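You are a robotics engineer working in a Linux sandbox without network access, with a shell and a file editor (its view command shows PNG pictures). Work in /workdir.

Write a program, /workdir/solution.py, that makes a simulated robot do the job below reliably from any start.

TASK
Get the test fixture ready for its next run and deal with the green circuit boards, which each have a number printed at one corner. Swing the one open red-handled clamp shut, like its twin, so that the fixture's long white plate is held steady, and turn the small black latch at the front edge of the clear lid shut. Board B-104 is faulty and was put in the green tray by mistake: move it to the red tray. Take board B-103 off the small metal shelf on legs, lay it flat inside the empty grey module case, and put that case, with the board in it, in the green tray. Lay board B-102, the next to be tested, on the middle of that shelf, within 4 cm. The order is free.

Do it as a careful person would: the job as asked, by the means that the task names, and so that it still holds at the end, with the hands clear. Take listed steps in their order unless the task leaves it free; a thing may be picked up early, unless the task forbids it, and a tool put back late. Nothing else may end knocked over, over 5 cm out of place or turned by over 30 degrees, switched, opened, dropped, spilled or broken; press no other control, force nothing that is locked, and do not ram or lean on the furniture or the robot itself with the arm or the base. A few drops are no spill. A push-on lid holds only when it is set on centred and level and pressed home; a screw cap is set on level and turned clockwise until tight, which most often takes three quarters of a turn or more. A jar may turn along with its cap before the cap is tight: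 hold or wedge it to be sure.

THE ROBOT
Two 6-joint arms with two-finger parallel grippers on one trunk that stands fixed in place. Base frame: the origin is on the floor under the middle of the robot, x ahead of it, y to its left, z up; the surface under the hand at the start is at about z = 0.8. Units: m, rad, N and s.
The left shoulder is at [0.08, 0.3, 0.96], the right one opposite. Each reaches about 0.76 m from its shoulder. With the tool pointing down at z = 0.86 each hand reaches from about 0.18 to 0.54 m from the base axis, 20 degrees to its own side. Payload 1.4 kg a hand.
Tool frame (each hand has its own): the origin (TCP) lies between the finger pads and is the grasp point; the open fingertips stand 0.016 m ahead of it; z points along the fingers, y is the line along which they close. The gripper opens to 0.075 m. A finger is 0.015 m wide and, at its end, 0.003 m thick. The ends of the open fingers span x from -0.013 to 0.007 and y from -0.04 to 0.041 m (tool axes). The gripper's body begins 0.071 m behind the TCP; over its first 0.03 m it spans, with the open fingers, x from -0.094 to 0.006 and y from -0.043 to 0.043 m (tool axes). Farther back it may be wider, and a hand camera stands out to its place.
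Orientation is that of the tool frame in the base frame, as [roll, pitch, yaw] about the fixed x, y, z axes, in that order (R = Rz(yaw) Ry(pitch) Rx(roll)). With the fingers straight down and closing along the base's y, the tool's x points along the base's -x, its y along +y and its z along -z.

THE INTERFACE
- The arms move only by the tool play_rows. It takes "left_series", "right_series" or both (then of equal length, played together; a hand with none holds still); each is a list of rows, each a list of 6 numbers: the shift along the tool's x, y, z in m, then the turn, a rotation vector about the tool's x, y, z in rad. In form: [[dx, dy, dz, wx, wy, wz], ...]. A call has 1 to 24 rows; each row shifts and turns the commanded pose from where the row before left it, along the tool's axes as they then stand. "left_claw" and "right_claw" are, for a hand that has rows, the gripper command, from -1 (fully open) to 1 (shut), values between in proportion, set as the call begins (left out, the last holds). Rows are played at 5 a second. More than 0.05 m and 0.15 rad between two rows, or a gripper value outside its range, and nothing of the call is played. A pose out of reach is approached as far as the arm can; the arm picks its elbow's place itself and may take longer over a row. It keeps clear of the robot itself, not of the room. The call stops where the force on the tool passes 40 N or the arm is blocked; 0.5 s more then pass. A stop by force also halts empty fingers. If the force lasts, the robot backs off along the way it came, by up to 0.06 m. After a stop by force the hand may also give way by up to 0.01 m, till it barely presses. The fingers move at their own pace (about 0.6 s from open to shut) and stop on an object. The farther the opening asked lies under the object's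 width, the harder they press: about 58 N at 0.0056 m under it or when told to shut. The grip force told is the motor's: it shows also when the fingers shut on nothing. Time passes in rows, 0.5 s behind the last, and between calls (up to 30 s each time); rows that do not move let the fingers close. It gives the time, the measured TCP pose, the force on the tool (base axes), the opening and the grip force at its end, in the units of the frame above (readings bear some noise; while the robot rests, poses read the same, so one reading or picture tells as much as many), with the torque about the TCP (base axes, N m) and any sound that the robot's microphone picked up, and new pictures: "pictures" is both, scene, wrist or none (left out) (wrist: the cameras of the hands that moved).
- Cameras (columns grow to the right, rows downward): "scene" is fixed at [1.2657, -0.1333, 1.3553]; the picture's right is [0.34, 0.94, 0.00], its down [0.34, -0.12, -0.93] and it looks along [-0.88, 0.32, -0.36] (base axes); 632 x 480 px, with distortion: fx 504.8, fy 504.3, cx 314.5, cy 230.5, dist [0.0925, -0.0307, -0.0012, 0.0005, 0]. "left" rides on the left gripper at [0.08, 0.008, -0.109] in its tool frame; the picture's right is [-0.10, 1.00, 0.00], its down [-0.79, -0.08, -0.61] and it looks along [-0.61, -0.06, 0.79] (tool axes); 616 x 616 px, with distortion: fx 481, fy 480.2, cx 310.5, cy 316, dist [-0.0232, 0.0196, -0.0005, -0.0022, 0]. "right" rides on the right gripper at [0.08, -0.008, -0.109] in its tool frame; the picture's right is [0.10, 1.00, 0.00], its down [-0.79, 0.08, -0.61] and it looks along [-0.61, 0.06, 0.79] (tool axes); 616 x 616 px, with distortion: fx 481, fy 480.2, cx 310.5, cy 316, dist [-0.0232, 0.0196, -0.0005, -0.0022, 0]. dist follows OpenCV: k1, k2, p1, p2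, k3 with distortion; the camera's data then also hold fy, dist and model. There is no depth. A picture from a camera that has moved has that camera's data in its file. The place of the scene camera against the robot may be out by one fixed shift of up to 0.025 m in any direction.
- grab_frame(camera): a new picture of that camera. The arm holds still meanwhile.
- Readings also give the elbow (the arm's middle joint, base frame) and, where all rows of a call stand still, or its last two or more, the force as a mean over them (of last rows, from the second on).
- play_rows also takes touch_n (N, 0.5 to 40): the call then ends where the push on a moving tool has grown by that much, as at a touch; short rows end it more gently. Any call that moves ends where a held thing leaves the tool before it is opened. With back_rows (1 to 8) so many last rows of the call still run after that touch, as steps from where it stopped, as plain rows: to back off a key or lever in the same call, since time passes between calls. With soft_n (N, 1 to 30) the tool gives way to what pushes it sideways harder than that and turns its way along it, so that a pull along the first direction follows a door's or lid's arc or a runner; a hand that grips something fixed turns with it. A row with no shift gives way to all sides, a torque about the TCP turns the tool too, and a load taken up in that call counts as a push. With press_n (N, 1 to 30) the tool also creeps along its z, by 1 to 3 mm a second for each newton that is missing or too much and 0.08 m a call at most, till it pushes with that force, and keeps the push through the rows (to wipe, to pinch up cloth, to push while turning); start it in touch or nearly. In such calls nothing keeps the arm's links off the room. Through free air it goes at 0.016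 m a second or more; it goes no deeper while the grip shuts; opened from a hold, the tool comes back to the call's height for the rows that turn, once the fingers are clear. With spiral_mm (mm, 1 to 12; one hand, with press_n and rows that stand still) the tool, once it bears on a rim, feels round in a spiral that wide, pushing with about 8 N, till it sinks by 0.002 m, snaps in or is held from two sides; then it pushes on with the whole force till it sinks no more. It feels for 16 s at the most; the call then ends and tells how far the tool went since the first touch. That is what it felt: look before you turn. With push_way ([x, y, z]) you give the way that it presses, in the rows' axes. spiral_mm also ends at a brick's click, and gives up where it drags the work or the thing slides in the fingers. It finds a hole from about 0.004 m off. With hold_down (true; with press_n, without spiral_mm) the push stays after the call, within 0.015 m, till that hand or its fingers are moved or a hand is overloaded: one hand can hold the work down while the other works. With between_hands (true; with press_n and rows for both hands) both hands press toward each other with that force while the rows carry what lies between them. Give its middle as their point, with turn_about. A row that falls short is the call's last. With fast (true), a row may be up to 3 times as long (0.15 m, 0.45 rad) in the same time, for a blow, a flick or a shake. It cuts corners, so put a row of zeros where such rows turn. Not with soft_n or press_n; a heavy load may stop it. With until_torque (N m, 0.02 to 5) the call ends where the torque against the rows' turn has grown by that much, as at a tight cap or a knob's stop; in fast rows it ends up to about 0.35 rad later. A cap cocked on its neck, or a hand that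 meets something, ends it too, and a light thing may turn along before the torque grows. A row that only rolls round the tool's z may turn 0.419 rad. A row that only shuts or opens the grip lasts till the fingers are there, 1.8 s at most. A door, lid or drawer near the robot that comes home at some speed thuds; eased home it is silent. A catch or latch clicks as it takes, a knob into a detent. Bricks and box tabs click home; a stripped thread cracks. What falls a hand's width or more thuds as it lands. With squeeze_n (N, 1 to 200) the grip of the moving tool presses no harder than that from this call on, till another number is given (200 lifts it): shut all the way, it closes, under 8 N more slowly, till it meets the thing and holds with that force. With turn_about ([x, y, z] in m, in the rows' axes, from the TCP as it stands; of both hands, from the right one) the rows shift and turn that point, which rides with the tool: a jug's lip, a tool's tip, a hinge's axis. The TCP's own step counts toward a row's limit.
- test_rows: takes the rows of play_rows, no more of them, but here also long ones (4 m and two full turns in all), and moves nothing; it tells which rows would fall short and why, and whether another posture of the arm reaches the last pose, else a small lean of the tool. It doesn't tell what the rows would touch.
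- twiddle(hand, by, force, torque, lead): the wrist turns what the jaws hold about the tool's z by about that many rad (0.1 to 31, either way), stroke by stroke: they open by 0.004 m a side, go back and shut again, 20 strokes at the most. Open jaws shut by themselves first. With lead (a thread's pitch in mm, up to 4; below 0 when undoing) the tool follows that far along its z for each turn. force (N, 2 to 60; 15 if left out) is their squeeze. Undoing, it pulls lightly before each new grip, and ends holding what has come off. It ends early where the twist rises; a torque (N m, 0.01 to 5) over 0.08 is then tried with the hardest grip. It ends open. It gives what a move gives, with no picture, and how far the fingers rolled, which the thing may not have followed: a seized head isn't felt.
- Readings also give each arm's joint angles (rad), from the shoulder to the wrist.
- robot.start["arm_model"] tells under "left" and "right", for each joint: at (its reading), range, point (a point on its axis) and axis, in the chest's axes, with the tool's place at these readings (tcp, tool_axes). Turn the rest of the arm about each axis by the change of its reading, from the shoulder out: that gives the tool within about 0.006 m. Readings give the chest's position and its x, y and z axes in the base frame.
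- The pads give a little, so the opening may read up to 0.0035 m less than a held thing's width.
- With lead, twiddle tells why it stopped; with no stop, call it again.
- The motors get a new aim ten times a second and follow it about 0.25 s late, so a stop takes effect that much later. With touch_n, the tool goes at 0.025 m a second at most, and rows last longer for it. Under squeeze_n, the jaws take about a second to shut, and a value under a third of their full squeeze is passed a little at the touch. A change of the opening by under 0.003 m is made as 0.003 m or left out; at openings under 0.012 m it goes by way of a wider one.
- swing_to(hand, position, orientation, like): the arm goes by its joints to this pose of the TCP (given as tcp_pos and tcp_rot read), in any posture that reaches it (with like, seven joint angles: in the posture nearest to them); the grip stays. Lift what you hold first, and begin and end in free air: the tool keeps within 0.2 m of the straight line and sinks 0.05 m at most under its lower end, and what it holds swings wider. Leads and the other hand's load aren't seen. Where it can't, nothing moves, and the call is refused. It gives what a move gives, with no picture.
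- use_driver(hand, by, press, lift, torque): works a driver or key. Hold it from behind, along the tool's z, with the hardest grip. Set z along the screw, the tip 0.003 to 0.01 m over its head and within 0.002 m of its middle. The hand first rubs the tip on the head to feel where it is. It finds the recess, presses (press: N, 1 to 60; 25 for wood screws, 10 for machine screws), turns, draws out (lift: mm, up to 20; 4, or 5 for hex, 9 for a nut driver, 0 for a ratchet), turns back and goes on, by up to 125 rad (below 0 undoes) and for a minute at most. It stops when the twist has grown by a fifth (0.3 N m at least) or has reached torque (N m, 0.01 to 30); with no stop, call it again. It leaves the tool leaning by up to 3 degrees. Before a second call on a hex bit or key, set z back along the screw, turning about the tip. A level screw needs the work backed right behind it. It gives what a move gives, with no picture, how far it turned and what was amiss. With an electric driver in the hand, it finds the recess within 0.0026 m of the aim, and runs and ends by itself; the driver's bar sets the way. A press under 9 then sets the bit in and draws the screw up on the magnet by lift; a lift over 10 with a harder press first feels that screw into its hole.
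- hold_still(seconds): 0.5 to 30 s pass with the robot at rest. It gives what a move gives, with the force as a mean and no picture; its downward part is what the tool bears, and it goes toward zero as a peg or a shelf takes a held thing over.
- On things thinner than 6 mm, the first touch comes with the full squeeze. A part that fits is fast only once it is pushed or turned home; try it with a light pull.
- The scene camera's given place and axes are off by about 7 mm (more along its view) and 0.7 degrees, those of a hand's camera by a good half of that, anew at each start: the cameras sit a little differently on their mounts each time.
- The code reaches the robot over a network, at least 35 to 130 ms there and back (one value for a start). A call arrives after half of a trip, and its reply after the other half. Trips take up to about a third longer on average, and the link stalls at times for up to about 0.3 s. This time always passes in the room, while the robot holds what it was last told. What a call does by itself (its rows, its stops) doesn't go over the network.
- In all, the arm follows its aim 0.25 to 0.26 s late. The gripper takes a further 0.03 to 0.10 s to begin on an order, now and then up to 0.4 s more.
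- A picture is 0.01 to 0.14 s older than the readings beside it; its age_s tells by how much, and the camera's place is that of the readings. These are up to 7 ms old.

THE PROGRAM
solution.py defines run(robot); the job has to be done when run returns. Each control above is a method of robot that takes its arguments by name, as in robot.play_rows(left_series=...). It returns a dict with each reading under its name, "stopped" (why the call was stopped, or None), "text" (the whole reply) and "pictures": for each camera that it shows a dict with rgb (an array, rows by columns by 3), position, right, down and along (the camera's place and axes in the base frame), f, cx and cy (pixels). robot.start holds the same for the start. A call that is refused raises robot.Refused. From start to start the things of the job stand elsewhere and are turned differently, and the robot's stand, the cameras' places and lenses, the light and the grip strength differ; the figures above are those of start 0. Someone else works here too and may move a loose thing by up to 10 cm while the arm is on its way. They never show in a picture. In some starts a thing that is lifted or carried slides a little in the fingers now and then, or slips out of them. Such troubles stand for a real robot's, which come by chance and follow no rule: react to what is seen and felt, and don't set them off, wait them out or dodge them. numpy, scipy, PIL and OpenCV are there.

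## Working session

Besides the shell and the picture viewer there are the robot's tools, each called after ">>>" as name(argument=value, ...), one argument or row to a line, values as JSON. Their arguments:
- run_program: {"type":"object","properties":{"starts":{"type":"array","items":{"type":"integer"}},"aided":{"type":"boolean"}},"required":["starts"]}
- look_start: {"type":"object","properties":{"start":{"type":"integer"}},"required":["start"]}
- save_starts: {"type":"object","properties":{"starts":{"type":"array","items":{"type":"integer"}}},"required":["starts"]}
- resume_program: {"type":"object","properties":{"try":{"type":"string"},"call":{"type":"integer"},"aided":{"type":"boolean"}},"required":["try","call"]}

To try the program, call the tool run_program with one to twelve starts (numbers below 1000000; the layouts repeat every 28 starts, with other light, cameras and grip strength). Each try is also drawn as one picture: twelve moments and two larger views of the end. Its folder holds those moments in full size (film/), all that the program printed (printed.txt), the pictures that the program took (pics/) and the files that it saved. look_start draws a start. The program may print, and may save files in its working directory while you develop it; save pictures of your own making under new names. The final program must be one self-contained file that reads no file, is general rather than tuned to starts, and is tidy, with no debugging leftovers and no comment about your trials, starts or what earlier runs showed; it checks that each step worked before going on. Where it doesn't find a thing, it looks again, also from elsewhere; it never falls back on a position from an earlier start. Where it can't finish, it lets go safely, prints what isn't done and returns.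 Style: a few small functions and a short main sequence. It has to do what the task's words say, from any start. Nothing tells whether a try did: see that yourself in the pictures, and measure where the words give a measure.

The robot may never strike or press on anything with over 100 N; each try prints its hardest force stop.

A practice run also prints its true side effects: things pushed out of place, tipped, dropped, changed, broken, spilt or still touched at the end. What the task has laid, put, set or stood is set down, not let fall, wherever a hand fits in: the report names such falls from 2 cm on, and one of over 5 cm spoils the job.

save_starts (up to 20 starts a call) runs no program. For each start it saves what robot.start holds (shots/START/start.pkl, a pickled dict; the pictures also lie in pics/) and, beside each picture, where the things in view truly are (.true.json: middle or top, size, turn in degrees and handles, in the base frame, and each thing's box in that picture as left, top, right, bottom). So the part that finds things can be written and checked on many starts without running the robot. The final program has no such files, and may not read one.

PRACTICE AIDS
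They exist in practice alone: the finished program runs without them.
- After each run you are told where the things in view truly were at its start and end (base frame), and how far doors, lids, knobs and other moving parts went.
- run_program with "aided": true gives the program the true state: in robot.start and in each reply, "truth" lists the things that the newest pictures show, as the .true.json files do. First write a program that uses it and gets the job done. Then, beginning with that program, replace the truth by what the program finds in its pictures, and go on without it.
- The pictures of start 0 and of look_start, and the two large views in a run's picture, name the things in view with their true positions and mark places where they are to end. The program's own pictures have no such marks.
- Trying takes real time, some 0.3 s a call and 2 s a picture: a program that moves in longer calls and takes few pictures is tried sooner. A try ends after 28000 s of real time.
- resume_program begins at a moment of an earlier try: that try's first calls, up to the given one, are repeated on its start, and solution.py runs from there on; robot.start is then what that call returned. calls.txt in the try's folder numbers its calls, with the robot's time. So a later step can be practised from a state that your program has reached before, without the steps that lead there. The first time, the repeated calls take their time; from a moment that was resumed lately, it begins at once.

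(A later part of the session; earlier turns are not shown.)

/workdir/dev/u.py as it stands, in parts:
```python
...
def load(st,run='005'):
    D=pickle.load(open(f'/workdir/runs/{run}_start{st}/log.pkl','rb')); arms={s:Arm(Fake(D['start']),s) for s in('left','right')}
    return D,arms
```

>>> resume_program(
  try="053_start3",
  call=81,
  aided=true,
)

```text
start 3: the program ran to its end; ended at 370 s after 102 calls; force stops 0; side effects: none; picture: runs/071_start3/film.png
truly, at the start (base frame, m): console-side clamp lever middle [0.78, -0.009, 0.932], turned to 58.0 degrees (shut 0.0, open 58.0); lid latch middle [0.677, -0.466, 0.936], turned to 90.0 degrees (shut 0.0, open 90.0); circuit board middle [0.4, -0.43, 0.813], turned 90.0 degrees; circuit board middle [0.621, -0.197, 0.97], turned 179.0 degrees; grey module case middle [0.425, -0.211, 0.807], turned -28.0 degrees; green tray top [0.4, -0.43, 0.803], turned 90.0 degrees; circuit board middle [0.265, -0.228, 0.809], turned -57.0 degrees; pick-off shelf top [0.59, -0.174, 0.961], turned 90.0 degrees; reset button middle [0.505, 0.325, 0.867], slid to -0.0 (shut 0.0, open 0.004); start button middle [0.505, 0.365, 0.867], slid to -0.0 (shut 0.0, open 0.004); emergency stop button middle [0.51, 0.235, 0.886], slid to 0.0 (shut 0.0, open 0.008); module cover middle [0.32, 0.4, 0.818], turned 90.0 degrees; pass tray middle [0.4, -0.43, 0.811], turned 90.0 degrees; electronics module middle [0.312, 0.4, 0.81], turned 90.0 degrees; tester mode dial middle [0.575, 0.3, 0.869], turned to 0.0 degrees (shut 0.0, open 60.0); flash button middle [0.502, 0.148, 0.835], slid to -0.0 (shut 0.0, open 0.004)
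truly, at the end (base frame, m): console-side clamp lever middle [0.78, -0.009, 0.932], turned to 58.0 degrees (shut 0.0, open 58.0); lid latch middle [0.677, -0.466, 0.936], turned to 90.0 degrees (shut 0.0, open 90.0); circuit board middle [0.4, -0.43, 0.813], turned 90.0 degrees; circuit board middle [0.424, -0.221, 0.811], turned 59.0 degrees; grey module case middle [0.428, -0.215, 0.807], turned -31.0 degrees; green tray top [0.4, -0.43, 0.803], turned 90.0 degrees; circuit board middle [0.265, -0.228, 0.809], turned -57.0 degrees; pick-off shelf top [0.59, -0.174, 0.961], turned 90.0 degrees; reject tray middle [0.369, -0.005, 0.811], turned -91.0 degrees; module cover middle [0.32, 0.4, 0.818], turned 90.0 degrees; pass tray middle [0.4, -0.43, 0.811], turned 90.0 degrees; electronics module middle [0.312, 0.4, 0.81], turned 90.0 degrees; module cover middle [0.572, -0.01, 0.818], turned 90.0 degrees; module cover middle [0.32, 0.55, 0.818], turned 90.0 degrees; electronics module middle [0.312, 0.55, 0.81], turned 90.0 degrees; programming lead middle [0.622, 0.023, 0.813]
truly, parts that move: console-side clamp lever turns from 0 (shut) to 58 (open) degrees: 58 at the start, 58 to 58 on the way, 58 at the end; lid latch turns from 0 (shut) to 90 (open) degrees: 90 at the start, 90 to 90 on the way, 90 at the end; reset button slides from 0 (shut) to 4 (open) mm: -0 at the start, -0 to -0 on the way, -0 at the end; start button slides from 0 (shut) to 4 (open) mm: -0 at the start, -0 to -0 on the way, -0 at the end; emergency stop button slides from 0 (shut) to 8 (open) mm: 0 at the start, 0 to 0 on the way, 0 at the end; tester mode dial turns from 0 (shut) to 60 (open) degrees: 0 at the start, 0 to 0 on the way, 0 at the end; flash button slides from 0 (shut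) to 4 (open) mm: -0 at the start, -0 to -0 on the way, -0 at the end; tester power switch turns from 0 (shut) to 60 (open) degrees: 60 at the start, 60 to 60 on the way, 60 at the end
True
```

```bash
cd /workdir && grep -v 'B-103 | $' runs/071_start3/notes.txt | cut -c1-210 | head -70; python3 - <<'E'
import pickle,cv2,numpy as np
L=pickle.load(open('/workdir/runs/071_start3/log.pkl','rb'))['log']
ims=[]
for i in (14,15,16,17,18,19):
    im=cv2.resize(cv2.imdecode(L[i]['data']['rgb'],1)[:460,:,::-1],(411,307),interpolation=cv2.INTER_AREA); cv2.putText(im,str(i),(4,14),0,.5,(0,255,255),1); ims.append(im)
cv2.imwrite('/workdir/v/a.png',np.vstack([np.hstack(ims[i:i+3]) for i in range(0,len(ims),3)]))
E
```

```text
[3] look#0 r case | case 0.50/0.68[-5.3  1.4  0.1]1.3
[17] look#5 r B-103 | case 0.53/0.33[-2.5  0.4  0.1]0.1
[34] MOVED B-103 [-25.8 -13.8   4.1]
[34] look#13 r B-103 | B-103 0.85/0.50[-1.8  1.2  0.1]-0.3 tilt167
[34] PINCH left [42. 41.  1.] 40 0.004 4.53 12
[40] look#14 l B-103 | B-103 0.76/0.32[-1.3 -3.  -0.1]0.6 tilt167
[41] settle [ 1.8  3.2 -1.5] [0.3 0.1 0.8]
[42] settle [ 1.1 -2.1  1.7] [-0.4  0.1 -0.6]
[43] settle [ 0.7 -1.8  0.7] [-0.1  0.  -0.2]
[44] settle [-0.5  0.4 -1.2] [0.2 0.2 0.2]
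[45] settle [ 1.3 -1.8  2.9] [-0.4  0.1 -0.2]
[46] settle [ 1.4 -2.9  3. ] [-0.5 -0.2 -0.5]
[47] gripped 3.2 2
[48] pinched 2.3
[51] look#15 l None | HELD tilt 28.3 [-1.   3.2  9.2]3.1 tilt31
[52] lower 0.025 [ 0.1  1.1 25.8] [ 0.1  0.  -0.2]
[53] look#16 l None | HELD tilt 27.9 [-1.6  4.3  9. ]3.0 tilt30
[54] lower 0.02 [ 0.  -0.6 19.2] [ 0.  -0.  -0.2]
[55] look#17 l None | HELD tilt 28.0 [-1.7  3.6 10.2]3.1 tilt30
[56] lower 0.016 [ 0.4 -1.1 15.7] [ 0.3 -0.1  0.1]
[57] lower 0.012 [-1.5 -0.5 12.6] [ 0.1  0.1 -0. ]
[58] lower 0.006 [-0.2 -2.8 11.3] [ 0.8 -0.1  0.5]
[65] MOVED B-103 [ -0.5  -3.2 -27.5]
[65] look#19 r B-103 | green tray 0.70/0.35[ 0.6 -3.8  0. ]0.8 | case 0.58/0.37[-4.9 -1.3 -0.8]0.8 | B-102 0.74/0.50[-5.7 -4.4  0.3]0.8 | B-103 0.70/0.63[-3.2 -5.   0.9]1.1
[65] PLAN B-103 right 0.0458 20 False [0.9 1.1 1.1]
[69] look#20 r B-103 | B-103 0.75/0.52[-4.8 -4.7  1. ]0.6
[70] settle [1.1 0.3 0.2] [-0.2  0.   0.2]
[71] settle [-0.4 -0.2  0.3] [-0.   0.1  0. ]
[72] gripped 44.9 45.8
[74] held 0.66/0.33 [-0.7  0.4  0.1]
[74] look#21 r None | HELD tilt 0.4 [-5.7 -4.9  1.7]0.3
[74] vantage [  0. -30.   0.] 0.391
[76] held 0.65/0.33 [-0.1  0.1  0.1]
[76] look#22 r case | case 0.59/0.41[-4.1 -4.1  0.3]0.4 | fused [-5.  -0.5  0.2]2.6 | HELD tilt 0.3 [-3.5 -4.4  0.4]0.3 tilt1
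[78] held 0.68/0.33 [-0. -0.  0.]
[78] look#23 r None | fused [-5.  -0.6  0.2]2.5 | HELD tilt 0.3 [-3.7 -3.9  0.4]0.8 tilt1
[79] lower 0.025 [ 1.1 -0.6 26.4] [-0.1 -0.3 -0.1]
[80] held 0.73/0.33 [ 0.2  0.  -0.2]
[80] look#24 r None | fused [-5.  -0.7  0.2]2.4 | HELD tilt 0.2 [-3.3 -4.4  1.3]0.6 tilt1
[81] lower 0.02 [ 0.8 -0.3 20.1] [0.1 0.1 0. ]
[82] held 0.72/0.33 [-0.  -0.   0.1]
[82] look#25 r None | fused [-5.  -0.7  0.2]2.4 | HELD tilt 0.1 [-3.6 -4.3  0.8]0.3
[83] lower 0.016 [-1.  -0.8 15.5] [ 0.3  0.2 -0. ]
[84] lower 0.012 [-0.2 -0.5 13.8] [0.1 0.  0.2]
[85] lower 0.006 [ 0.5 -0.4 12.8] [-0.  -0.1  0.1]
[86] vantage [  0. -30.   0.] 0.391
[88] held 0.66/0.33 [-0.1  0.   0.2]
[88] look#26 r case | case 0.56/0.42[-3.9 -3.3  1.2]0.4 | fused [-4.8 -1.7  0.2]1.2 | HELD tilt 0.4 [-3.5 -3.7  1. ]0.5
[90] held 0.68/0.33 [ 0.  -0.  -0.1]
[90] look#27 r None | case 0.45/0.31[-4.7 -1.5  0. ]-0.0 | fused [-4.5 -2.3  0.2]0.3 | HELD tilt 0.1 [-3.8 -2.6 -0. ]-0.0
[91] lower 0.025 [-0.1 -0.1 25.5] [-0.1 -0.  -0.2]
[92] held 0.74/0.33 [ 0.1  0.  -0.1]
[92] look#28 r None | fused [-4.4 -2.3  0.2]0.3 | HELD tilt 0.0 [-4.  -3.6  0.3]0.5
[93] lower 0.02 [ 0.3 -0.1 19.1] [0.1 0.1 0. ]
[94] held 0.73/0.33 [ 0.  0. -0.]
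[94] look#29 r None | case 0.60/0.34[-3.1 -3.3 -0.9]-0.2 | fused [-4.5 -2.8  0.2]0.0 | HELD tilt 0.1 [-5.1 -4.   0.2]0.1 tilt1
[95] lower 0.016 [ 0.6  0.4 17.2] [-0.1 -0.1 -0.1]
[96] lower 0.012 [-0.4 -0.2 11.1] [ 0.1 -0.1  0.1]
[97] lower 0.006 [ 1.4 -0.8  6.3] [ 0.  -0.   0.1]
[98] lower -0.001 [-0.6 -0.4  0.5] [-0.   0.2  0. ]
[101] look#30 r B-103 | case 0.47/0.66[-4.6 -2.9  0.4]-0.2 | B-103 0.66/0.41[-4.8 -4.   0.3]0.0
>>> True
```

View /workdir/v/a.png

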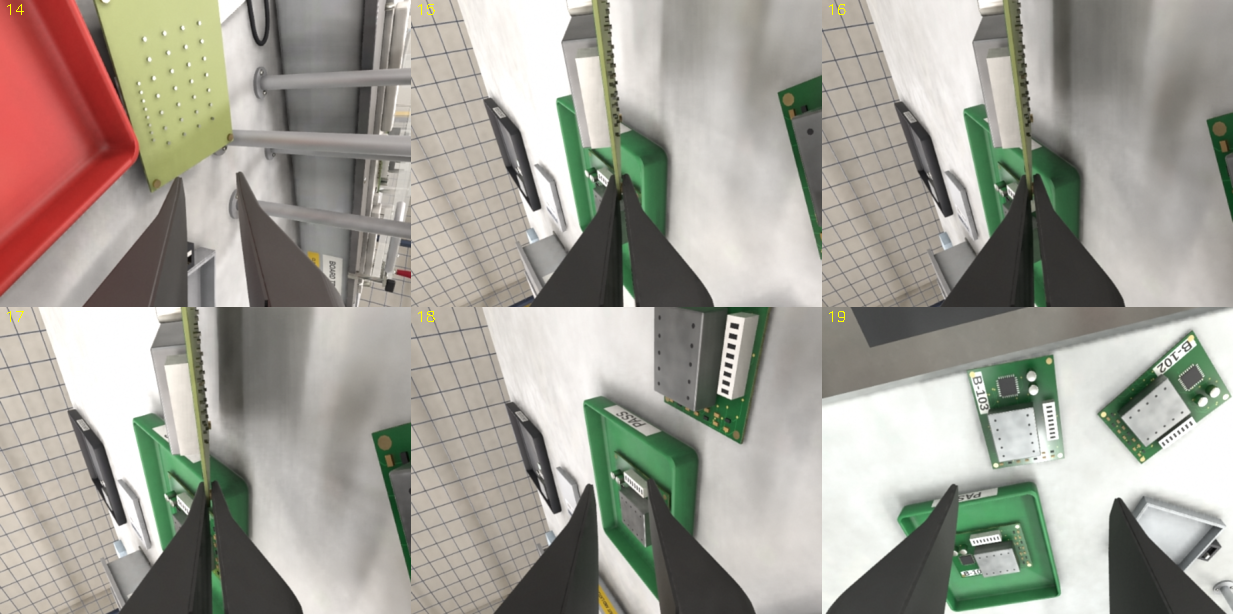

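>>> resume_program(
  try="053_start25",
  call=81,
  aided=true,
)

```text
start 25: the program ran to its end; ended at 363 s after 107 calls; force stops 0; side effects: none; picture: runs/072_start25/film.png
truly, at the start (base frame, m): console-side clamp lever middle [0.78, 0.191, 0.932], turned to 58.0 degrees (shut 0.0, open 58.0); lid latch middle [0.677, -0.266, 0.936], turned to 90.0 degrees (shut 0.0, open 90.0); circuit board middle [0.4, -0.23, 0.813], turned 90.0 degrees; red tray top [0.342, 0.192, 0.803], turned -84.0 degrees; circuit board middle [0.61, 0.033, 0.97], turned -79.0 degrees; grey module case middle [0.399, -0.035, 0.807], turned 4.0 degrees; green tray top [0.4, -0.23, 0.803], turned 90.0 degrees; circuit board middle [0.255, -0.041, 0.809], turned 131.0 degrees; pick-off shelf top [0.59, 0.026, 0.961], turned 90.0 degrees; pass tray middle [0.4, -0.23, 0.811], turned 90.0 degrees; programming plug middle [0.5, 0.295, 0.847], turned 90.0 degrees; flash button middle [0.502, 0.348, 0.835], slid to -0.0 (shut 0.0, open 0.004); reject tray middle [0.342, 0.192, 0.811], turned -84.0 degrees; emergency stop button middle [0.51, 0.435, 0.886], slid to 0.0 (shut 0.0, open 0.008); electronics module middle [0.562, 0.185, 0.81], turned 93.0 degrees; module cover middle [0.57, 0.185, 0.818], turned 93.0 degrees
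truly, at the end (base frame, m): console-side clamp lever middle [0.78, 0.191, 0.932], turned to 58.0 degrees (shut 0.0, open 58.0); lid latch middle [0.677, -0.266, 0.936], turned to 90.0 degrees (shut 0.0, open 90.0); circuit board middle [0.4, -0.23, 0.813], turned 90.0 degrees; red tray top [0.342, 0.192, 0.803], turned -84.0 degrees; circuit board middle [0.384, -0.031, 0.811], turned 94.0 degrees; grey module case middle [0.384, -0.022, 0.807], turned 4.0 degrees; green tray top [0.4, -0.23, 0.803], turned 90.0 degrees; circuit board middle [0.255, -0.041, 0.809], turned 131.0 degrees; pick-off shelf top [0.59, 0.026, 0.961], turned 90.0 degrees; pass tray middle [0.4, -0.23, 0.811], turned 90.0 degrees; reject tray middle [0.342, 0.192, 0.811], turned -84.0 degrees; electronics module middle [0.562, 0.185, 0.81], turned 93.0 degrees; module cover middle [0.57, 0.185, 0.818], turned 93.0 degrees; module cover middle [0.32, 0.6, 0.818], turned 90.0 degrees; electronics module middle [0.312, 0.6, 0.81], turned 90.0 degrees; emergency stop button middle [0.51, 0.435, 0.886], slid to 0.0 (shut 0.0, open 0.008)
truly, parts that move: console-side clamp lever turns from 0 (shut) to 58 (open) degrees: 58 at the start, 58 to 58 on the way, 58 at the end; lid latch turns from 0 (shut) to 90 (open) degrees: 90 at the start, 90 to 90 on the way, 90 at the end; flash button slides from 0 (shut) to 4 (open) mm: -0 at the start, -0 to -0 on the way, -0 at the end; emergency stop button slides from 0 (shut) to 8 (open) mm: 0 at the start, 0 to 0 on the way, 0 at the end; reset button slides from 0 (shut) to 4 (open) mm: -0 at the start, -0 to -0 on the way, -0 at the end; console-side clamp arm turns from 0 (shut) to 90 (open) degrees: 88 at the start, 88 to 88 on the way, 88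 at the end; sprung pressure fingers slides from 0 (shut) to 3 (open) mm: 1.4 at the start, 1.4 to 1.4 on the way, 1.4 at the end; acrylic fixture lid turns from 0 (shut) to 72 (open) degrees: -0 at the start, -0 to -0 on the way, -0 at the end
True
```

>>> resume_program(
  try="053_start27",
  call=73,
  aided=true,
)

```text
start 27: the program ran to its end; ended at 583 s after 245 calls; force stops 0; side effects: none; picture: runs/073_start27/film.png
truly, at the start (base frame, m): console-side clamp lever middle [0.78, 0.391, 0.932], turned to 58.0 degrees (shut 0.0, open 58.0); lid latch middle [0.677, -0.066, 0.936], turned to 90.0 degrees (shut 0.0, open 90.0); circuit board middle [0.4, -0.03, 0.813], turned 90.0 degrees; red tray top [0.351, 0.382, 0.803], turned 159.0 degrees; circuit board middle [0.601, 0.237, 0.97], turned -67.0 degrees; grey module case middle [0.418, 0.154, 0.807], turned -28.0 degrees; green tray top [0.4, -0.03, 0.803], turned 90.0 degrees; circuit board middle [0.28, 0.198, 0.809], turned 98.0 degrees; pick-off shelf top [0.59, 0.226, 0.961], turned 90.0 degrees; reject tray middle [0.351, 0.382, 0.811], turned 159.0 degrees; grey case cover middle [0.55, -0.285, 0.806], turned 94.0 degrees; electronics module middle [0.562, 0.385, 0.81], turned 93.0 degrees; module cover middle [0.57, 0.385, 0.818], turned 93.0 degrees; programming plug middle [0.5, 0.495, 0.847], turned 90.0 degrees; programming lead middle [0.622, 0.423, 0.813]; flash button middle [0.502, 0.548, 0.835], slid to -0.0 (shut 0.0, open 0.004)
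truly, at the end (base frame, m): console-side clamp lever middle [0.78, 0.391, 0.932], turned to 58.0 degrees (shut 0.0, open 58.0); lid latch middle [0.677, -0.066, 0.936], turned to 90.0 degrees (shut 0.0, open 90.0); circuit board middle [0.405, -0.042, 0.813], turned 86.0 degrees; red tray top [0.351, 0.382, 0.803], turned 159.0 degrees; circuit board middle [0.415, 0.152, 0.811], turned -118.0 degrees; grey module case middle [0.419, 0.159, 0.807], turned -27.0 degrees; green tray top [0.405, -0.045, 0.803], turned 86.0 degrees; circuit board middle [0.28, 0.198, 0.809], turned 98.0 degrees; pick-off shelf top [0.59, 0.226, 0.961], turned 90.0 degrees; pass tray middle [0.405, -0.045, 0.811], turned 86.0 degrees; reject tray middle [0.351, 0.382, 0.811], turned 159.0 degrees; electronics module middle [0.562, 0.385, 0.81], turned 93.0 degrees; module cover middle [0.57, 0.385, 0.818], turned 93.0 degrees; programming lead middle [0.622, 0.423, 0.813]; programming plug middle [0.5, 0.495, 0.847], turned 90.0 degrees; white nest plate middle [0.792, 0.062, 0.9], turned 90.0 degrees
truly, parts that move: console-side clamp lever turns from 0 (shut) to 58 (open) degrees: 58 at the start, 58 to 58 on the way, 58 at the end; lid latch turns from 0 (shut) to 90 (open) degrees: 90 at the start, 90 to 90 on the way, 90 at the end; flash button slides from 0 (shut) to 4 (open) mm: -0 at the start, -0 to -0 on the way, -0 at the end; emergency stop button slides from 0 (shut) to 8 (open) mm: 0 at the start, 0 to 0 on the way, 0 at the end; console-side clamp arm turns from 0 (shut) to 90 (open) degrees: 88 at the start, 88 to 88 on the way, 88 at the end; sprung pressure fingers slides from 0 (shut) to 3 (open) mm: 1.4 at the start, 1.4 to 1.4 on the way, 1.4 at the end; acrylic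 fixture lid turns from 0 (shut) to 72 (open) degrees: -0 at the start, -0 to -0 on the way, -0 at the end; tray-side clamp arm turns from 0 (shut) to 90 (open) degrees: 0 at the start, 0 to 0 on the way, 0 at the end
B-103: it is no longer where it was
B-103: the fingers don't get down beside it
B-103: it is no longer where it was
B-103: it is no longer where it was
B-103: it is no longer where it was
B-103: it is no longer where it was
B-103: stopped in row 12 (right hand): the held thing left the tool; the commanded pose is now the measured one
B-103: it is no longer where it was
B-103: it is no longer where it was
B-103: it is no longer where it was
True
```

>>> save_starts(
  starts=[387],
)

```text
shots/387: start.pkl, pics/000_scene.true.json, pics/000_right.true.json, pics/000_left.true.json
```

```bash
cd /workdir; ls; ls src; wc -l src/*; cat runs/073_start27/notes.txt | head -150
```

```text
__pycache__
build.py
dev
pics
py
runs
shots
solution.py
solution_054.py.bak
solution_ok036.py.bak
solution_ok040.py.bak
solution_ok049.py.bak
solution_v11.py.bak
src
src_v1
src_v10
src_v11
src_v2
src_v3
src_v4
src_v5
src_v6
src_v7
src_v8
src_v9
start0
tbl.py
v
p0.py
p1.py
p2.py
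p3.py
p4.py
p5.py
p6.py
p7.py
p8.py
   68 src/p0.py
  233 src/p1.py
  160 src/p2.py
  160 src/p3.py
  110 src/p4.py
  166 src/p5.py
  324 src/p6.py
  189 src/p7.py
   33 src/p8.py
 1443 total
[3] look#0 l case | case 0.42/0.71[-1.9  0.5  0.3]1.2
[5] look#1 l B-103 | case 0.54/0.51[-3.6  1.5  0.8]0.3
[7] look#2 l B-103 | case 0.52/0.35[-3.5  1.6  0.4]0.5
[9] look#3 l B-103 | case 0.45/0.62[-4.6  1.6  0.6]0.4
[11] look#4 l B-103 | 
[13] look#5 l B-103 | case 0.54/0.58[-3.7  1.6  0.7]0.3
[15] look#6 l B-103 | 
[17] look#7 l B-103 | 
[19] look#8 l B-103 | 
[21] look#9 l B-103 | 
[23] look#10 l B-103 | 
[25] look#11 l B-103 | shelf 0.40/0.31[ -5.8 -10.5   1.9]0.5
[27] look#12 l B-103 | 
[29] look#13 l B-103 | case 0.53/0.51[-4.   0.8  0.9]0.2
[31] look#14 l B-103 | case 0.50/0.38[-4.5  1.   0. ]0.4
[33] look#15 l B-103 | case 0.45/0.62[-3.9  1.3  0.4]0.4
[35] look#16 l B-103 | 
[37] look#17 l B-103 | case 0.56/0.60[-4.8  0.3  0.6]0.1
[39] look#18 l B-103 | 
[83] MOVED B-103 [-0.1 -0.2  0.4]
[83] look#39 r B-103 | case 0.56/0.56[-11.    3.4  -0.1]0.2 | B-102 0.70/0.57[-10.8   3.9  -0. ]-0.1 | B-103 0.78/0.48[-10.2   3.1  -2.1]-0.4 tilt175
[83] PINCH right [-52. -31.   1.] 32 0 2.3 44
[86] MOVED B-103 [  8.1 -45.2  29. ]
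[86] look#40 r B-103 | red tray 0.85/0.31[-12.6  10.6   0. ]1.2 | case 0.52/0.32[-14.1   3.5   0. ]-0.1 | B-102 0.67/0.51[-13.9   3.5   0.4]0.2 | B-103 0.68/0.38[ -3.1 -41.1  26.6]-6.7 tilt175
>>> B-103: it is no longer where it was
[89] MOVED B-103 [ -7.4  45.2 -28.5]
[89] look#41 r B-103 | B-102 0.69/0.46[-11.8   4.5   0.3]0.2 | B-103 0.79/0.45[-10.3   4.2  -2. ]-0.2 tilt175
[89] PINCH left [-52. -31.   1.] 32 0 2.05 45
[93] MOVED B-103 [  5.1 -11.7   0.5]
[93] look#42 l B-103 | B-103 0.61/0.32[-4.7 -8.4 -1.2]4.3 tilt175
[94] settle [ 1.  -3.   2.4] [1.4 0.3 0.5]
[95] settle [ 1.2 -1.8  2.7] [1.  0.  0.4]
[96] settle [ 0.8 -0.8  1.8] [ 0.3 -0.1  0.2]
[97] settle [ 1.2 -0.8  1.1] [-0.   0.1 -0.1]
[98] settle [ 6.3 -2.3 10.8] [2.6 0.3 0.6]
[99] settle [ 6.4 -3.5 10.3] [ 2.6 -0.   0.8]
>>> B-103: the fingers don't get down beside it
[102] look#43 l case | case 0.46/0.57[-12.4   2.5  -0.6]0.4 | B-103 0.56/0.48[-12.4   3.   -1. ]0.5 tilt176
[102] PINCH right [42. 41.  1.] 48 0 2.31 43
[106] MOVED B-103 [ -1.2 -11.    0.5]
[106] look#44 r B-103 | case 0.52/0.42[-11.4   3.4  -0.3]0.5 | B-103 0.54/0.32[-13.9  -9.8  -0.7]-87.8 tilt176
>>> B-103: it is no longer where it was
[108] look#45 r case | red tray 0.68/0.31[-11.1   7.2   0. ]0.5 | case 0.55/0.60[-10.4   3.2   0.4]0.5 | B-102 0.78/0.32[-10.8   3.3  -0.1]0.4
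[110] MOVED B-103 [ 4.  12.7 -0.3]
[110] look#46 r B-103 | B-102 0.70/0.53[-11.8   3.4   1.2]0.2 | B-103 0.77/0.44[-10.1   4.1  -1.1]1.1 tilt176
[110] PINCH right [42. 41.  1.] 32 0 2.32 47
[112] MOVED B-103 [ 4.2 -8.   1.7]
[112] look#47 r B-103 | green tray 0.41/0.33[-5.1 18.4  0. ]1.4 | B-103 0.74/0.33[-5.6 -3.4  0.7]83.6 tilt176
>>> B-103: it is no longer where it was
[115] MOVED B-103 [-5.2  6.6 -2.1]
[115] look#48 r B-103 | case 0.44/0.35[-11.7   3.   -0.1]0.7 | B-102 0.72/0.48[-12.1   3.2  -1. ]0.2 | B-103 0.79/0.45[-10.4   3.   -1.9]1.0 tilt176
[115] PINCH right [-42. -41.   1.] 32 0 2.43 45
[117] MOVED B-103 [10.5 -7.1  0.5]
[117] look#49 r B-103 | green tray 0.40/0.33[-5.3 18.5  0. ]1.1 | B-103 0.79/0.31[ 0.3 -3.7 -1.7]83.2 tilt176
>>> B-103: it is no longer where it was
[119] MOVED B-103 [-10.1   7.7  -0.1]
[119] look#50 r B-103 | case 0.43/0.40[-11.4   3.6   0.1]0.6 | B-102 0.75/0.36[-11.6   4.5  -0.6]0.4 | B-103 0.78/0.45[-10.1   3.9  -1.8]0.8 tilt176
[119] PINCH right [-42. -41.   1.] 48 0 2.27 46
[121] MOVED B-103 [ -2.9 -12.6   0.5]
[121] look#51 r B-103 | case 0.51/0.41[-10.4   4.   -0.6]0.4 | B-103 0.57/0.32[-12.6  -8.3  -1.6]-87.5 tilt176
>>> B-103: it is no longer where it was
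[123] look#52 r case | case 0.55/0.60[-10.2   4.3   0.3]0.4 | B-102 0.78/0.32[-10.5   4.7   0.2]0.3
[125] MOVED B-103 [ 3.2 11.7  1.1]
[125] look#53 r B-103 | B-102 0.69/0.50[-10.3   4.    1.2]-0.1 | B-103 0.79/0.43[-9.1  4.2 -1.1]0.9 tilt176
[125] PINCH right [-42. -41.   1.] 32 0 2.09 49
[127] MOVED B-103 [ 7.8  0.  -3.5]
[127] look#54 r B-103 | B-103 0.63/0.30[-1.1  5.1 -4.6]2.9 tilt176
[128] settle [ 1.2 -0.5 -0. ] [ 0.1 -0.3  0.4]
[129] settle [ 2.1 -0.9  0. ] [-0.1 -0.3 -0.2]
[130] settle [2.6 0.1 2. ] [-0.4 -0.2 -0. ]
[131] gripped 2.6 2
[132] STOPPED time: 380.7
left_tcp_pos: [0.2357, 0.4086, 1.0297]
left_tcp_rot: [3.121, 0.278, -2.513]
left_wrist_force: [0.0, 0.4, -0.5]
left_ft_torque: [0.0, 0.04, 0.0]
left_finger_gap: 0.0244
left_gripper_force: 0.1
left_joint angles: [-0.534, -0.312, 0.0, 1.876, 1.304, 1.618, 0.091]
left_elbow: [0.007, 0.2691, 1.2109]
right_tcp_pos: [0.3725, 0.0326, 0.9303]
right_tcp_rot: [2.027, -0.021, 2.161]
right_wrist_f
>>> B-103: stopped in row 12 (right hand): the held thing left the tool; the commanded pose is now the measured one
[135] look#55 r B-103 | shelf 0.68/0.50[-14.5  -4.5   0.9]-0.5
[137] look#56 r B-103 | B-102 0.79/0.42[-10.9   3.9  -0.9]0.5
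[139] look#57 r B-103 | case 0.42/0.45[-11.5   5.   -0.5]0.8 | B-102 0.61/0.51[-11.8   3.7   0.8]-0.1
[141] look#58 r B-103 | B-102 0.61/0.37[-10.5   5.1   0.5]0.2
[143] look#59 r B-103 | case 0.58/0.59[-10.6   4.6   0.2]0.5
[145] look#60 r B-103 | green tray 0.58/0.40[-8.5  2.   0. ]-0.2 | case 0.47/0.49[-10.4   2.1   0.1]0.5
[147] look#61 r B-103 | red tray 0.57/0.33[-11.1  13.5   0. ]0.9 | case 0.57/0.59[-10.6   5.    0.2]0.6 | B-102 0.66/0.59[-11.    4.7   0.6]0.6
[149] MOVED B-103 [-10.2   1.4   3.2]
[149] look#62 r B-103 | B-102 0.76/0.44[-11.    4.    0.9]0.4 | B-103 0.80/0.38[-10.1   5.2  -0.8]0.7 tilt172
[149] PINCH left [42. 41.  1.] 48 0 2.35 22
[153] MOVED B-103 [-7.3  8.4 13.6]
[153] look#63 l B-103 | B-103 0.51/0.32[-17.4  13.6  12.8]-90.5 tilt172
>>> B-103: it is no longer where it was
[155] MOVED B-103 [  7.7 -10.2 -14.6]
[155] look#64 l B-103 | case 0.47/0.53[-10.9   2.6   0.6]0.5 | B-103 0.82/0.37[-9.6  3.4 -1.9]0.2 tilt172
[155] PINCH left [42. 41.  1.] 48 0 2.49 19
[157] MOVED B-103 [-7.6  9.7 14.5]
[157] look#65 l B-103 | B-103 0.54/0.31[-17.2  13.1  12.6]-89.6 tilt172
>>> B-103: it is no longer where it was
[159] MOVED B-103 [  7.3  -9.5 -14.3]
[159] look#66 l B-103 | case 0.46/0.53[-11.    2.6   0.8]0.4 | B-103 0.82/0.37[-9.8  3.5 -1.8]0.2 tilt172
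[159] PINCH left [42. 41.  1.] 48 0 2.37 18
[161] MOVED B-103 [-6.3  8.4 13. ]
[161] look#67 l B-103 | B-103 0.54/0.32[-16.   12.   11.2]-90.3 tilt172
>>> B-103: it is no longer where it was
[163] MOVED B-103 [  6.3  -8.4 -12.8]
[163] look#68 l B-103 | case 0.46/0.53[-10.5   2.6   0.5]0.4 | B-103 0.85/0.37[-9.7  3.6 -1.7]0.2 tilt172
[163] PINCH left [42. 41.  1.] 40 0 2.37 19
[165] MOVED B-103 [ 0.2 11.9  5.9]
[165] look#69 l B-103 | B-103 0.67/0.37[-9.5 15.5  4.2]-3.3 tilt172
[166] settle [3.8 1.3 1.1] [-0.3  0.   0.1]
[167] settle [-1.9  0.6 -2.8] [ 0.3  0.2 -0.3]
[168] settle [ 0.7  0.2 -0.2] [ 0.2  0.  -0.2]
[169] settle [0.8 0.2 1.4] [-0.1 -0.2 -0. ]
[170] settle [0.6 0.1 1.1] [ 0.  -0.1  0.1]
[171] gripped 3.6 2
[172] pinched 2.3
[176] look#70 l None | HELD tilt 28.5 [-10.5  14.8   4.1]6.1 tilt30
[177] lower 0.025 [ 1.  -0.5 21.3] [ 0.4 -0.   0.2]
[178] look#71 l None | HELD tilt 28.4 [-10.3  15.2   3.8]5.9 tilt30
[179] lower 0.02 [ 0.6 -2.2 23.1] [-0.3 -0.1 -0.1]
[180] look#72 l None | HELD tilt 27.7 [-10.6  14.2   4.4]5.9 tilt29
[181] lower 0.016 [-1.   0.8 10.3] [ 0.5 -0.1  0.3]
[182] lower 0.012 [-0.5 -0.2 11.3] [ 0.1 -0.1  0.2]
[183] lower 0.006 [-0.3  0.5  6. ] [ 0.3 -0.   0.2]
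[184] lower -0.001 [ 1.7 -1.2  3.6] [-1.   0.3  0.1]
[187] MOVED B-103 [  2.1 -10.8 -20.6]
[187] look#73 l B-103 | B-103 0.64/0.33[-8.   3.3  0.3]0.9
[189] look#74 l case | case 0.47/0.65[-9.8  2.3 -0.2]-0.1
[192] look#75 r B-103 | B-103 0.64/0.63[-9.9  0.5 -1.4]0.2
[192] PLAN B-103 right 0.0458 0 True [0.6 3.5 inf]
[195] look#76 r B-103 | B-103 0.77/0.52[-9.9 -1.  -1.6]0.5
[196] settle [-1.7 -0.9  0.7] [ 0.2 -0.3  0. ]
[197] settle [-0.6 -0.1 -1.5] [ 0.1  0.5 -0.2]
[198] settle [ 0.5 -0.4  0.9] [ 0.   0.  -0.2]
[199] gripped 44.9 45.8
[201] held 0.68/0.38 [1.3 0.2 0.4]
[201] look#77 r None | HELD tilt 0.6 [-9.2 -2.  -0.6]0.5
[203] held 0.77/0.38 [ 0.1 -0.  -0.1]
[203] look#78 r None | HELD tilt 0.4 [-10.    1.7  -0.5]-0.1
[204] lower 0.025 [-0.6 -0.1 25.9] [-0.3 -0.  -0.3]
[205] held 0.72/0.38 [0. 0. 0.]
[205] look#79 r None | HELD tilt 0.3 [-10.1   2.1  -1.2]0.3
[206] lower 0.02 [-1.4 -1.1 19.4] [ 0.4  0.1 -0.5]
[207] held 0.72/0.38 [ 0.1  0.  -0.1]
[207] look#80 r None | HELD tilt 0.4 [-10.8   1.8  -1.5]0.5 tilt1
```

```bash
cd /workdir; cat src/p6.py; cat build.py
```

```text
from p5 import *

Grip = namedtuple("Grip", "pose width cost edge_on")
BOARD_GRIPS = [(10, -3, 4, 90, 45.8, 0), (5, 3.2, 4, 0, 58.2, 1)]
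CASE_GRIPS = [(64, 0, 3, 0, 26, 0), (-50.6, 0, 6, 90, 3.2, 0.5)]
YAWS = turn(2, np.arange(0, 360, 15) * DEG)
SEATS = shift(z=0.0018) @ YAWS[::12]
PINCHES = [Grip(flip @ shift(x / 1000, y / 1000, 0.001) @ aim(azimuth * DEG, 90 * DEG, roll * DEG) @ shift(z=-0.005), 0.002, 0, True)
           for x, y, azimuth in ((47, 31, 180), (47, -31, 180), (42, 36, 270), (-42, 36, 270)) for flip in YAWS[::12] for roll in (-90, 90)]


@cache
def grips(shape):
    """Ways to hold the shape, from rows of: fingertips' x, y, z (mm), azimuth (degrees), width (mm), cost.

    Leaning far gives reach, but then the camera sees the load edge-on and can't tell its pose.
    """
    def clear(grip):
        fingers = apply(grip.pose, np.array(finger_points(opening(grip)))[:, :3] / 1000)
        return Obstacles([(np.eye(4), shape.boxes)]).distance(fingers).min() > 0.0017

    return list(filter(clear, [
        Grip(shift(x / 1000, y / 1000, z / 1000 + 0.006 * abs(np.sin(tilt)) + 0.013 * max(tilt - 0.9, 0)) @ aim(azimuth * DEG + flip, tilt) @ shift(z=-0.016),
             width / 1000, cost + (tilt / 0.6) ** 2, tilt > 45 * DEG)
        for x, y, z, azimuth, width, cost in (BOARD_GRIPS if shape is BOARD else CASE_GRIPS)
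        for flip in (0, np.pi) for tilt in np.arange(-20, 71, 10) * DEG]))


def walled(support):
    return support not in (None, "shelf")


def opening(grip):
    return grip.width + (0.022 if sideways(grip.pose) else 0.014)


def clear_of(T):
    """The pose from which the fingers slide straight to T."""
    return T @ shift(z=-0.02) if sideways(T) else shift(z=0.02) @ T


def hover(T):
    return shift(z=0.03) @ T @ shift(z=-0.02)


def effort(arm, poses, gap, obstacles, slack=0.):
    """How awkward each tool pose is, coming from above; infinite where the hand can't get there."""
    reach = np.minimum(arm.solve(poses)[1], arm.solve(hover(poses))[1]) + slack
    cost, fine = np.full(reach.shape, np.inf), reach > 0.003
    fine[fine] = obstacles.room(arm, poses[fine], gap) + slack > 0.001
    room = obstacles.room(arm, hover(poses[fine]), gap) + slack
    cost[fine] = np.where(room > 0.004, 0.02 / reach[fine] + 0.01 / np.clip(room, 0.004, 0.03), np.inf)
    return cost


def efforts(world, shape, places, without=None):
    """The effort for each arm, grip and place of the shape."""
    return np.array([[effort(arm, places @ grip.pose, opening(grip), obstacles) + grip.cost / 2 for grip in grips(shape)]
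                     for arm, obstacles in ((arm, world.obstacles(arm, without)) for arm in world.arms)])


def spots(world, name, shape):
    """Free places to put a thing down for a while: on the table near both arms or, for a board, on the empty shelf."""
    others = [thing for other, thing in world.things.items() if other not in (name, "shelf")]
    taken = Obstacles([(thing.pose, np.c_[thing.shape.boxes.min((0, 2)), thing.shape.boxes.max((0, 2))]) for thing in others]
                      + [(world.station(), np.divide(STATION, 1000))])
    depths = world.station()[0, 3] + TABLE_EDGE + np.arange(0.05, 0.3, 0.025)
    places = np.array([shift(x, y, TABLE) @ yaw for x in depths for y in np.arange(-0.36, 0.37, 0.03) for yaw in YAWS[::2]])
    places = list(places[taken.distance(apply(places, shape.ends[:, 0])).min(1) > 0.015])
    if shape is BOARD and all(thing.height < SHELF_TOP - 0.02 for thing in others):
        places += [levelled(world.station()) @ shift(-0.034, y) @ yaw for y in (-0.03, 0.03) for yaw in YAWS]
    return np.array(places)


def plan(world, name, support, goals, failed):
    """The arm and grip for the next move of a thing, unlike those that failed, and the spots to go by if it can't go straight to a goal."""
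    thing = world.things[name]
    start, end = efforts(world, thing.shape, thing.pose[None])[..., 0], efforts(world, thing.shape, goals, name).min(-1)
    end[:, [grip.edge_on and walled(support) for grip in grips(thing.shape)]] += 6
    for arm, bad in failed:
        start[world.arms.index(arm)] += [0.7 * alike(grip.pose, bad.pose, 0.01, 0.2) + 0.5 * (grip is bad) for grip in grips(thing.shape)]
    rest = end
    if (start + end).min() > 6:
        places = spots(world, name, thing.shape)
        middle = efforts(world, thing.shape, places, name)
        detour = 0.5 + 1.5 * sum(norm(places[:, :3, 3] - T[:3, 3], axis=1) for T in (thing.pose, goals[0]))
        for _ in range(2):
            via = middle + detour + (middle + rest[..., None]).min((0, 1))
            rest = np.minimum(end, via.min(-1))
    best = np.unravel_index((start + rest).argmin(), start.shape)
    plan.dbg = [start[best], rest[best], end[best]]  #DEV
    if np.isinf(start[best] + rest[best]):
        raise Trouble("no grip leads to its goal")
    return world.arms[best[0]], grips(thing.shape)[best[1]], places[via[best] < rest[best] + 0.3] if rest[best] < end[best] else None


class Load:
    """A thing in the hand, and its pose in the tool's frame."""

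    def __init__(self, name, shape, where, grip):
        self.name, self.shape, self.grip = name, shape, grip
        self.pose = self.pinched(where)

    def pinched(self, T):
        """The pose next to T in which the thing sits centred and square between the pads."""
        return pose(*(six(T @ self.grip.pose) * (1, 0, 1, 0, 1, 0)).reshape(2, 3)) @ inv(self.grip.pose)


def grips_well(arm, grip):
    return max(grip.width - 0.0045, 0.0008) < arm.gap < grip.width + 0.002


def lift(arm):
    start = arm.tool()
    arm.follow(np.concatenate([arm.between(start, clear_of(start), 0.007), arm.between(clear_of(start), hover(start), 0.01)]))


def close_on(world, arm, name, grip):
    """Shut the fingers on a thing, where a last look shows it; returns that pose."""
    arm.open_to(opening(grip))
    world.travel(arm, hover(world.things[name].pose @ grip.pose))
    if not (world.look(arm, name) and alike(hover(world.seen[name] @ grip.pose), arm.tool(), 0.02, 0.2)):
        raise Trouble("it is no longer where it was")
    where = world.seen[name]
    arm.settle(where @ clear_of(grip.pose), 0.002)
    if arm.settle(where @ grip.pose, 0.0015, 2) > 0.005:
        raise Trouble("the fingers don't get down beside it")
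    arm.open_to(0)
    note("gripped", arm.gap * 1000, grip.width * 1000)  #DEV
    return where


def pick(world, arm, name, grip):
    where = close_on(world, arm, name, grip)
    if not grips_well(arm, grip):
        arm.open_to(opening(grip))
        raise Trouble("the grip missed")
    arm.held = Load(name, world.things.pop(name).shape, inv(arm.tool()) @ where, grip)
    lift(arm)
    world.look(arm)


def easiest(world, arm, goals):
    """The index of the goal for the held thing that the hand gets to best."""
    poses = goals @ inv(arm.held.pose)
    cost = effort(arm, poses, opening(arm.held.grip), world.obstacles(arm), 0.004)
    if np.isinf(cost.min()):
        raise Trouble("the goal is out of reach with this grip")
    return (cost + 0.1 * norm(arm.solve(poses)[0] - arm.q, axis=1)).argmin()


def sight_past_load(world, arm, support, near):
    """Look at the support from beside the pose near, where the load hides the least of it."""
    def worth(T):
        seen = edges_in_view(world.pic, thing.shape, inv(T @ arm.lens()) @ thing.pose, blockers(world.pic, []))
        return min(seen[lengthwise].mean(), seen[~lengthwise].mean()) - norm((T - near)[:3, 3] * (1, 1, 3))

    thing, steps = world.things[support], (-0.06, -0.03, 0, 0.03, 0.06)
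    lengthwise, poses = np.ptp(thing.shape.ends[..., 0], axis=1) > 0, pose(list(product(steps, steps, (0, 0.03, 0.06)))) @ near
    poses = poses[(world.obstacles(arm).room(arm, poses, arm.gap, arm.held) > MARGIN) & (arm.solve(poses)[1] > 0.003)]
    for view in sorted([near, *poses], key=worth)[::-4][:3]:
        note("vantage", (view - near)[:3, 3] * 1000, worth(view))  #DEV
        world.travel(arm, view)
        if world.look(arm, support):
            return
    raise Trouble(f"the {support} is no longer where it was")


def release(world, arm, z=None):
    held, arm.held = arm.held, None
    world.things[held.name] = Thing(held.shape, levelled(arm.tool() @ held.pose, z), 0.003)
    arm.open_to(opening(held.grip))
    lift(arm)
    world.look(arm, held.name)


def lower(world, arm, target):
    """Lower the load by short steps, which the joints follow best; returns how high above its target it comes to rest."""
    for height in (0.025, 0.02, 0.016, 0.012, 0.006, -0.001):
        if height > 0.015:
            world.look(arm)
        arm.go(shift(z=height) @ target(), 0.006)
        note("lower", height, (arm.tool() - target())[:3, 3] * 1000, six(inv(target()) @ arm.tool())[3:] / DEG)  #DEV
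        above = (arm.tool() - target())[2, 3]
        if above > height + 0.004 and height < 0.015:
            break
    return above


def place(world, arm, support, places):
    """Set the held thing down at one of the places, which are given in its support's frame (None: the base frame)."""
    def goals():
        return levelled(world.things[support].pose) @ places if support else places

    def target():
        return goals()[goal] @ inv(arm.held.pose)

    for attempt in range(5):
        goal = easiest(world, arm, goals())
        if walled(support):
            sight_past_load(world, arm, support, hover(target()))
            goal = easiest(world, arm, goals())
        world.travel(arm, hover(target()))
        if lower(world, arm, target) < (0.006 if support == "case" else 0.013 + 0.003 * attempt * arm.held.grip.edge_on):
            return release(world, arm)
        lift(arm)
    raise Trouble("it doesn't go down into its place")


def put_aside(world, arm):
    """Set the held thing down on a free spot; a pinched board goes down far edge first."""
    places, grip = spots(world, arm.held.name, arm.held.shape), arm.held.grip.pose
    if sideways(grip):
        tipped = grip @ turn(0, 28 * DEG * sideways(grip)) @ inv(grip)
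        places = places[places[:, 2, 3] == TABLE] @ shift(z=-apply(tipped, BOARD.ends[:, 0])[:, 2].min()) @ tipped
    place(world, arm, None, places)


def turn_over(world, name):
    """Slip a finger under the rim of a board that lies face down, pinch and lift it, and lay it down face up."""
    def under_rim(grip, slope):
        level = shift(z=BACK.height) @ turn(0, np.pi) @ grip.pose
        return grip._replace(pose=level @ turn(0, slope * sideways(level)) @ shift(y=0.011 * sideways(level)))

    def cost(arm, grip, slope, slack):
        T = world.things[name].pose @ under_rim(grip, slope).pose
        return effort(arm, np.array([T, shift(z=0.06) @ T]), opening(grip), world.obstacles(arm), slack).mean() + 2 * slope + 600 * slack

    options = list(product(world.arms, PINCHES, np.radians((25, 32, 40, 48)), (0, 0.004)))
    costs = np.array([cost(*option) + world.chance.uniform(0, 0.5) for option in options])
    if np.isinf(costs.min()):
        raise Trouble("it lies face down where no finger gets under it")
    arm, grip, slope, _ = options[costs.argmin()]
    note("PINCH", arm.side, grip.pose[:3, 3] * 1000, slope / DEG, _, costs.min(), np.isfinite(costs).sum())  #DEV
    close_on(world, arm, name, under_rim(grip, slope))
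    del world.things[name]
    arm.held = Load(name, BOARD, inv(grip.pose), grip)
    arm.go(shift(z=0.09) @ arm.tool(), 0.007)
    note("pinched", arm.gap * 1000)  #DEV
    arm.held.grip = grip._replace(width=arm.gap)
    if not grips_well(arm, arm.held.grip):
        raise Trouble("the grip missed")
    put_aside(world, arm)


def recover(world):
    """After a trouble: see where a lost load fell, or lift the hands clear and set down what is still held."""
    world.seen = {}
    for arm in world.busy:
        if arm.held and not grips_well(arm, arm.held.grip):
            name, over_shelf = arm.held.name, SHELF.half[0] > abs((inv(world.station()) @ arm.tool() @ arm.held.pose)[:2, 3]).max()
            release(world, arm, SHELF_TOP if over_shelf else TABLE)
            return world.find(name)
        if world.obstacles(arm).room(arm, arm.tool()[None], arm.gap, arm.held)[0] < MARGIN:
            with suppress(Trouble):
                lift(arm)
        if arm.held:
            world.look(arm)
            put_aside(world, arm)


def bring(world, name, support, places, tolerance):
    """Bring a thing to one of the places in its support's frame (None: the base frame), unless it is seen there."""
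    troubled, failed = False, []
    for _ in range(14):
        try:
            if troubled:
                recover(world)
            if walled(support) and not world.things[name].propped:
                world.find(support)
            world.find(name)
            if world.things[name].shape is BACK:
                turn_over(world, name)
                continue
            goals = world.things[support].pose @ places if support else places
            off = six(inv(goals) @ world.things[name].pose)
            if ((norm(off[:, :2], axis=1) < tolerance) & (abs(off[:, 2]) < 0.004) & (abs(off[:, 5]) < 0.2)).any():
                return True
            arm, grip, between = plan(world, name, support, goals, failed[1:])
            failed.append((arm, grip))
            note("PLAN", name, arm.side, grip.width, np.arccos(-grip.pose[2, 2]) / DEG, between is not None, np.hstack(plan.dbg))  #DEV
            pick(world, arm, name, grip)
            place(world, arm, *((support, places) if between is None else (None, between)))
            troubled, failed = False, []
        except Trouble as trouble:
            print(f"{name}: {trouble}")
            troubled = True
    put_down_here(world)
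    return False


def put_down_here(world):
    """The last resort for what a hand still holds: lower it until it touches, and let go."""
    for arm in (arm for arm in world.arms if arm.held):
        with suppress(Trouble):
            arm.go(shift(z=TABLE - (arm.tool() @ arm.held.pose)[2, 3]) @ arm.tool(), 0.005, touch_n=12)
        with suppress(Trouble):
            release(world, arm)


def ready_case(world):
    """Move the empty case to where a board goes in well, if it doesn't lie so."""
    with suppress(Trouble):
        world.find("case")
    now = efforts(world, BOARD, world.things["case"].pose @ SEATS).min()
    note("case ease", now)  #DEV
    if now > 1.35:
        places = spots(world, "case", CASE)
        ease = np.min([efforts(world, BOARD, places @ seat, "case")[:, [grip.width < 0.05 for grip in grips(BOARD)]] for seat in SEATS], (0, 1, 2))
        ease += 1.5 * norm(places[:, :3, 3] - world.things["case"].pose[:3, 3], axis=1)
        bring(world, "case", None, places[ease < ease.min() + 0.15], 0.02)


def fill_case(world):
    return bring(world, "B-103", "case", SEATS, 0.005)


def stow_case(world):
    """Put the case in the green tray, with the board as a part of it on the way."""
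    seat = inv(world.things["case"].pose) @ world.things.pop("B-103").pose
    world.things["case"].shape = FULL_CASE
    stowed = bring(world, "case", "green tray", TRAY_FLOOR @ YAWS[[0, 1, 2, 10, 11, 12, 13, 14, 22, 23]] @ shift(-0.006), 0.025)
    world.things["case"].shape, world.things["B-103"] = CASE, Thing(BOARD, world.things["case"].pose @ seat, 0.003)
    return stowed
"""build.py [dev files...]: joins src/p*.py into solution.py; with dev files, keeps #DEV lines and appends them."""
import sys,glob,re
dev=sys.argv[1:]; out=[]
for f in sorted(glob.glob('/workdir/src/p?.py'))+[f'/workdir/dev/{d}.py' for d in dev]:
    L=[l for l in open(f).read().split('\n') if not re.match(r'from (p\d|u) import \*',l) and (dev or not l.rstrip().endswith('#DEV'))]
    out.append('\n'.join(L).strip('\n'))
open('/workdir/solution.py','w').write('\n\n\n'.join(out)+'\n')
import py_compile; py_compile.compile('/workdir/solution.py',doraise=True); print(sum(o.count('\n')+3 for o in out),'lines')
```

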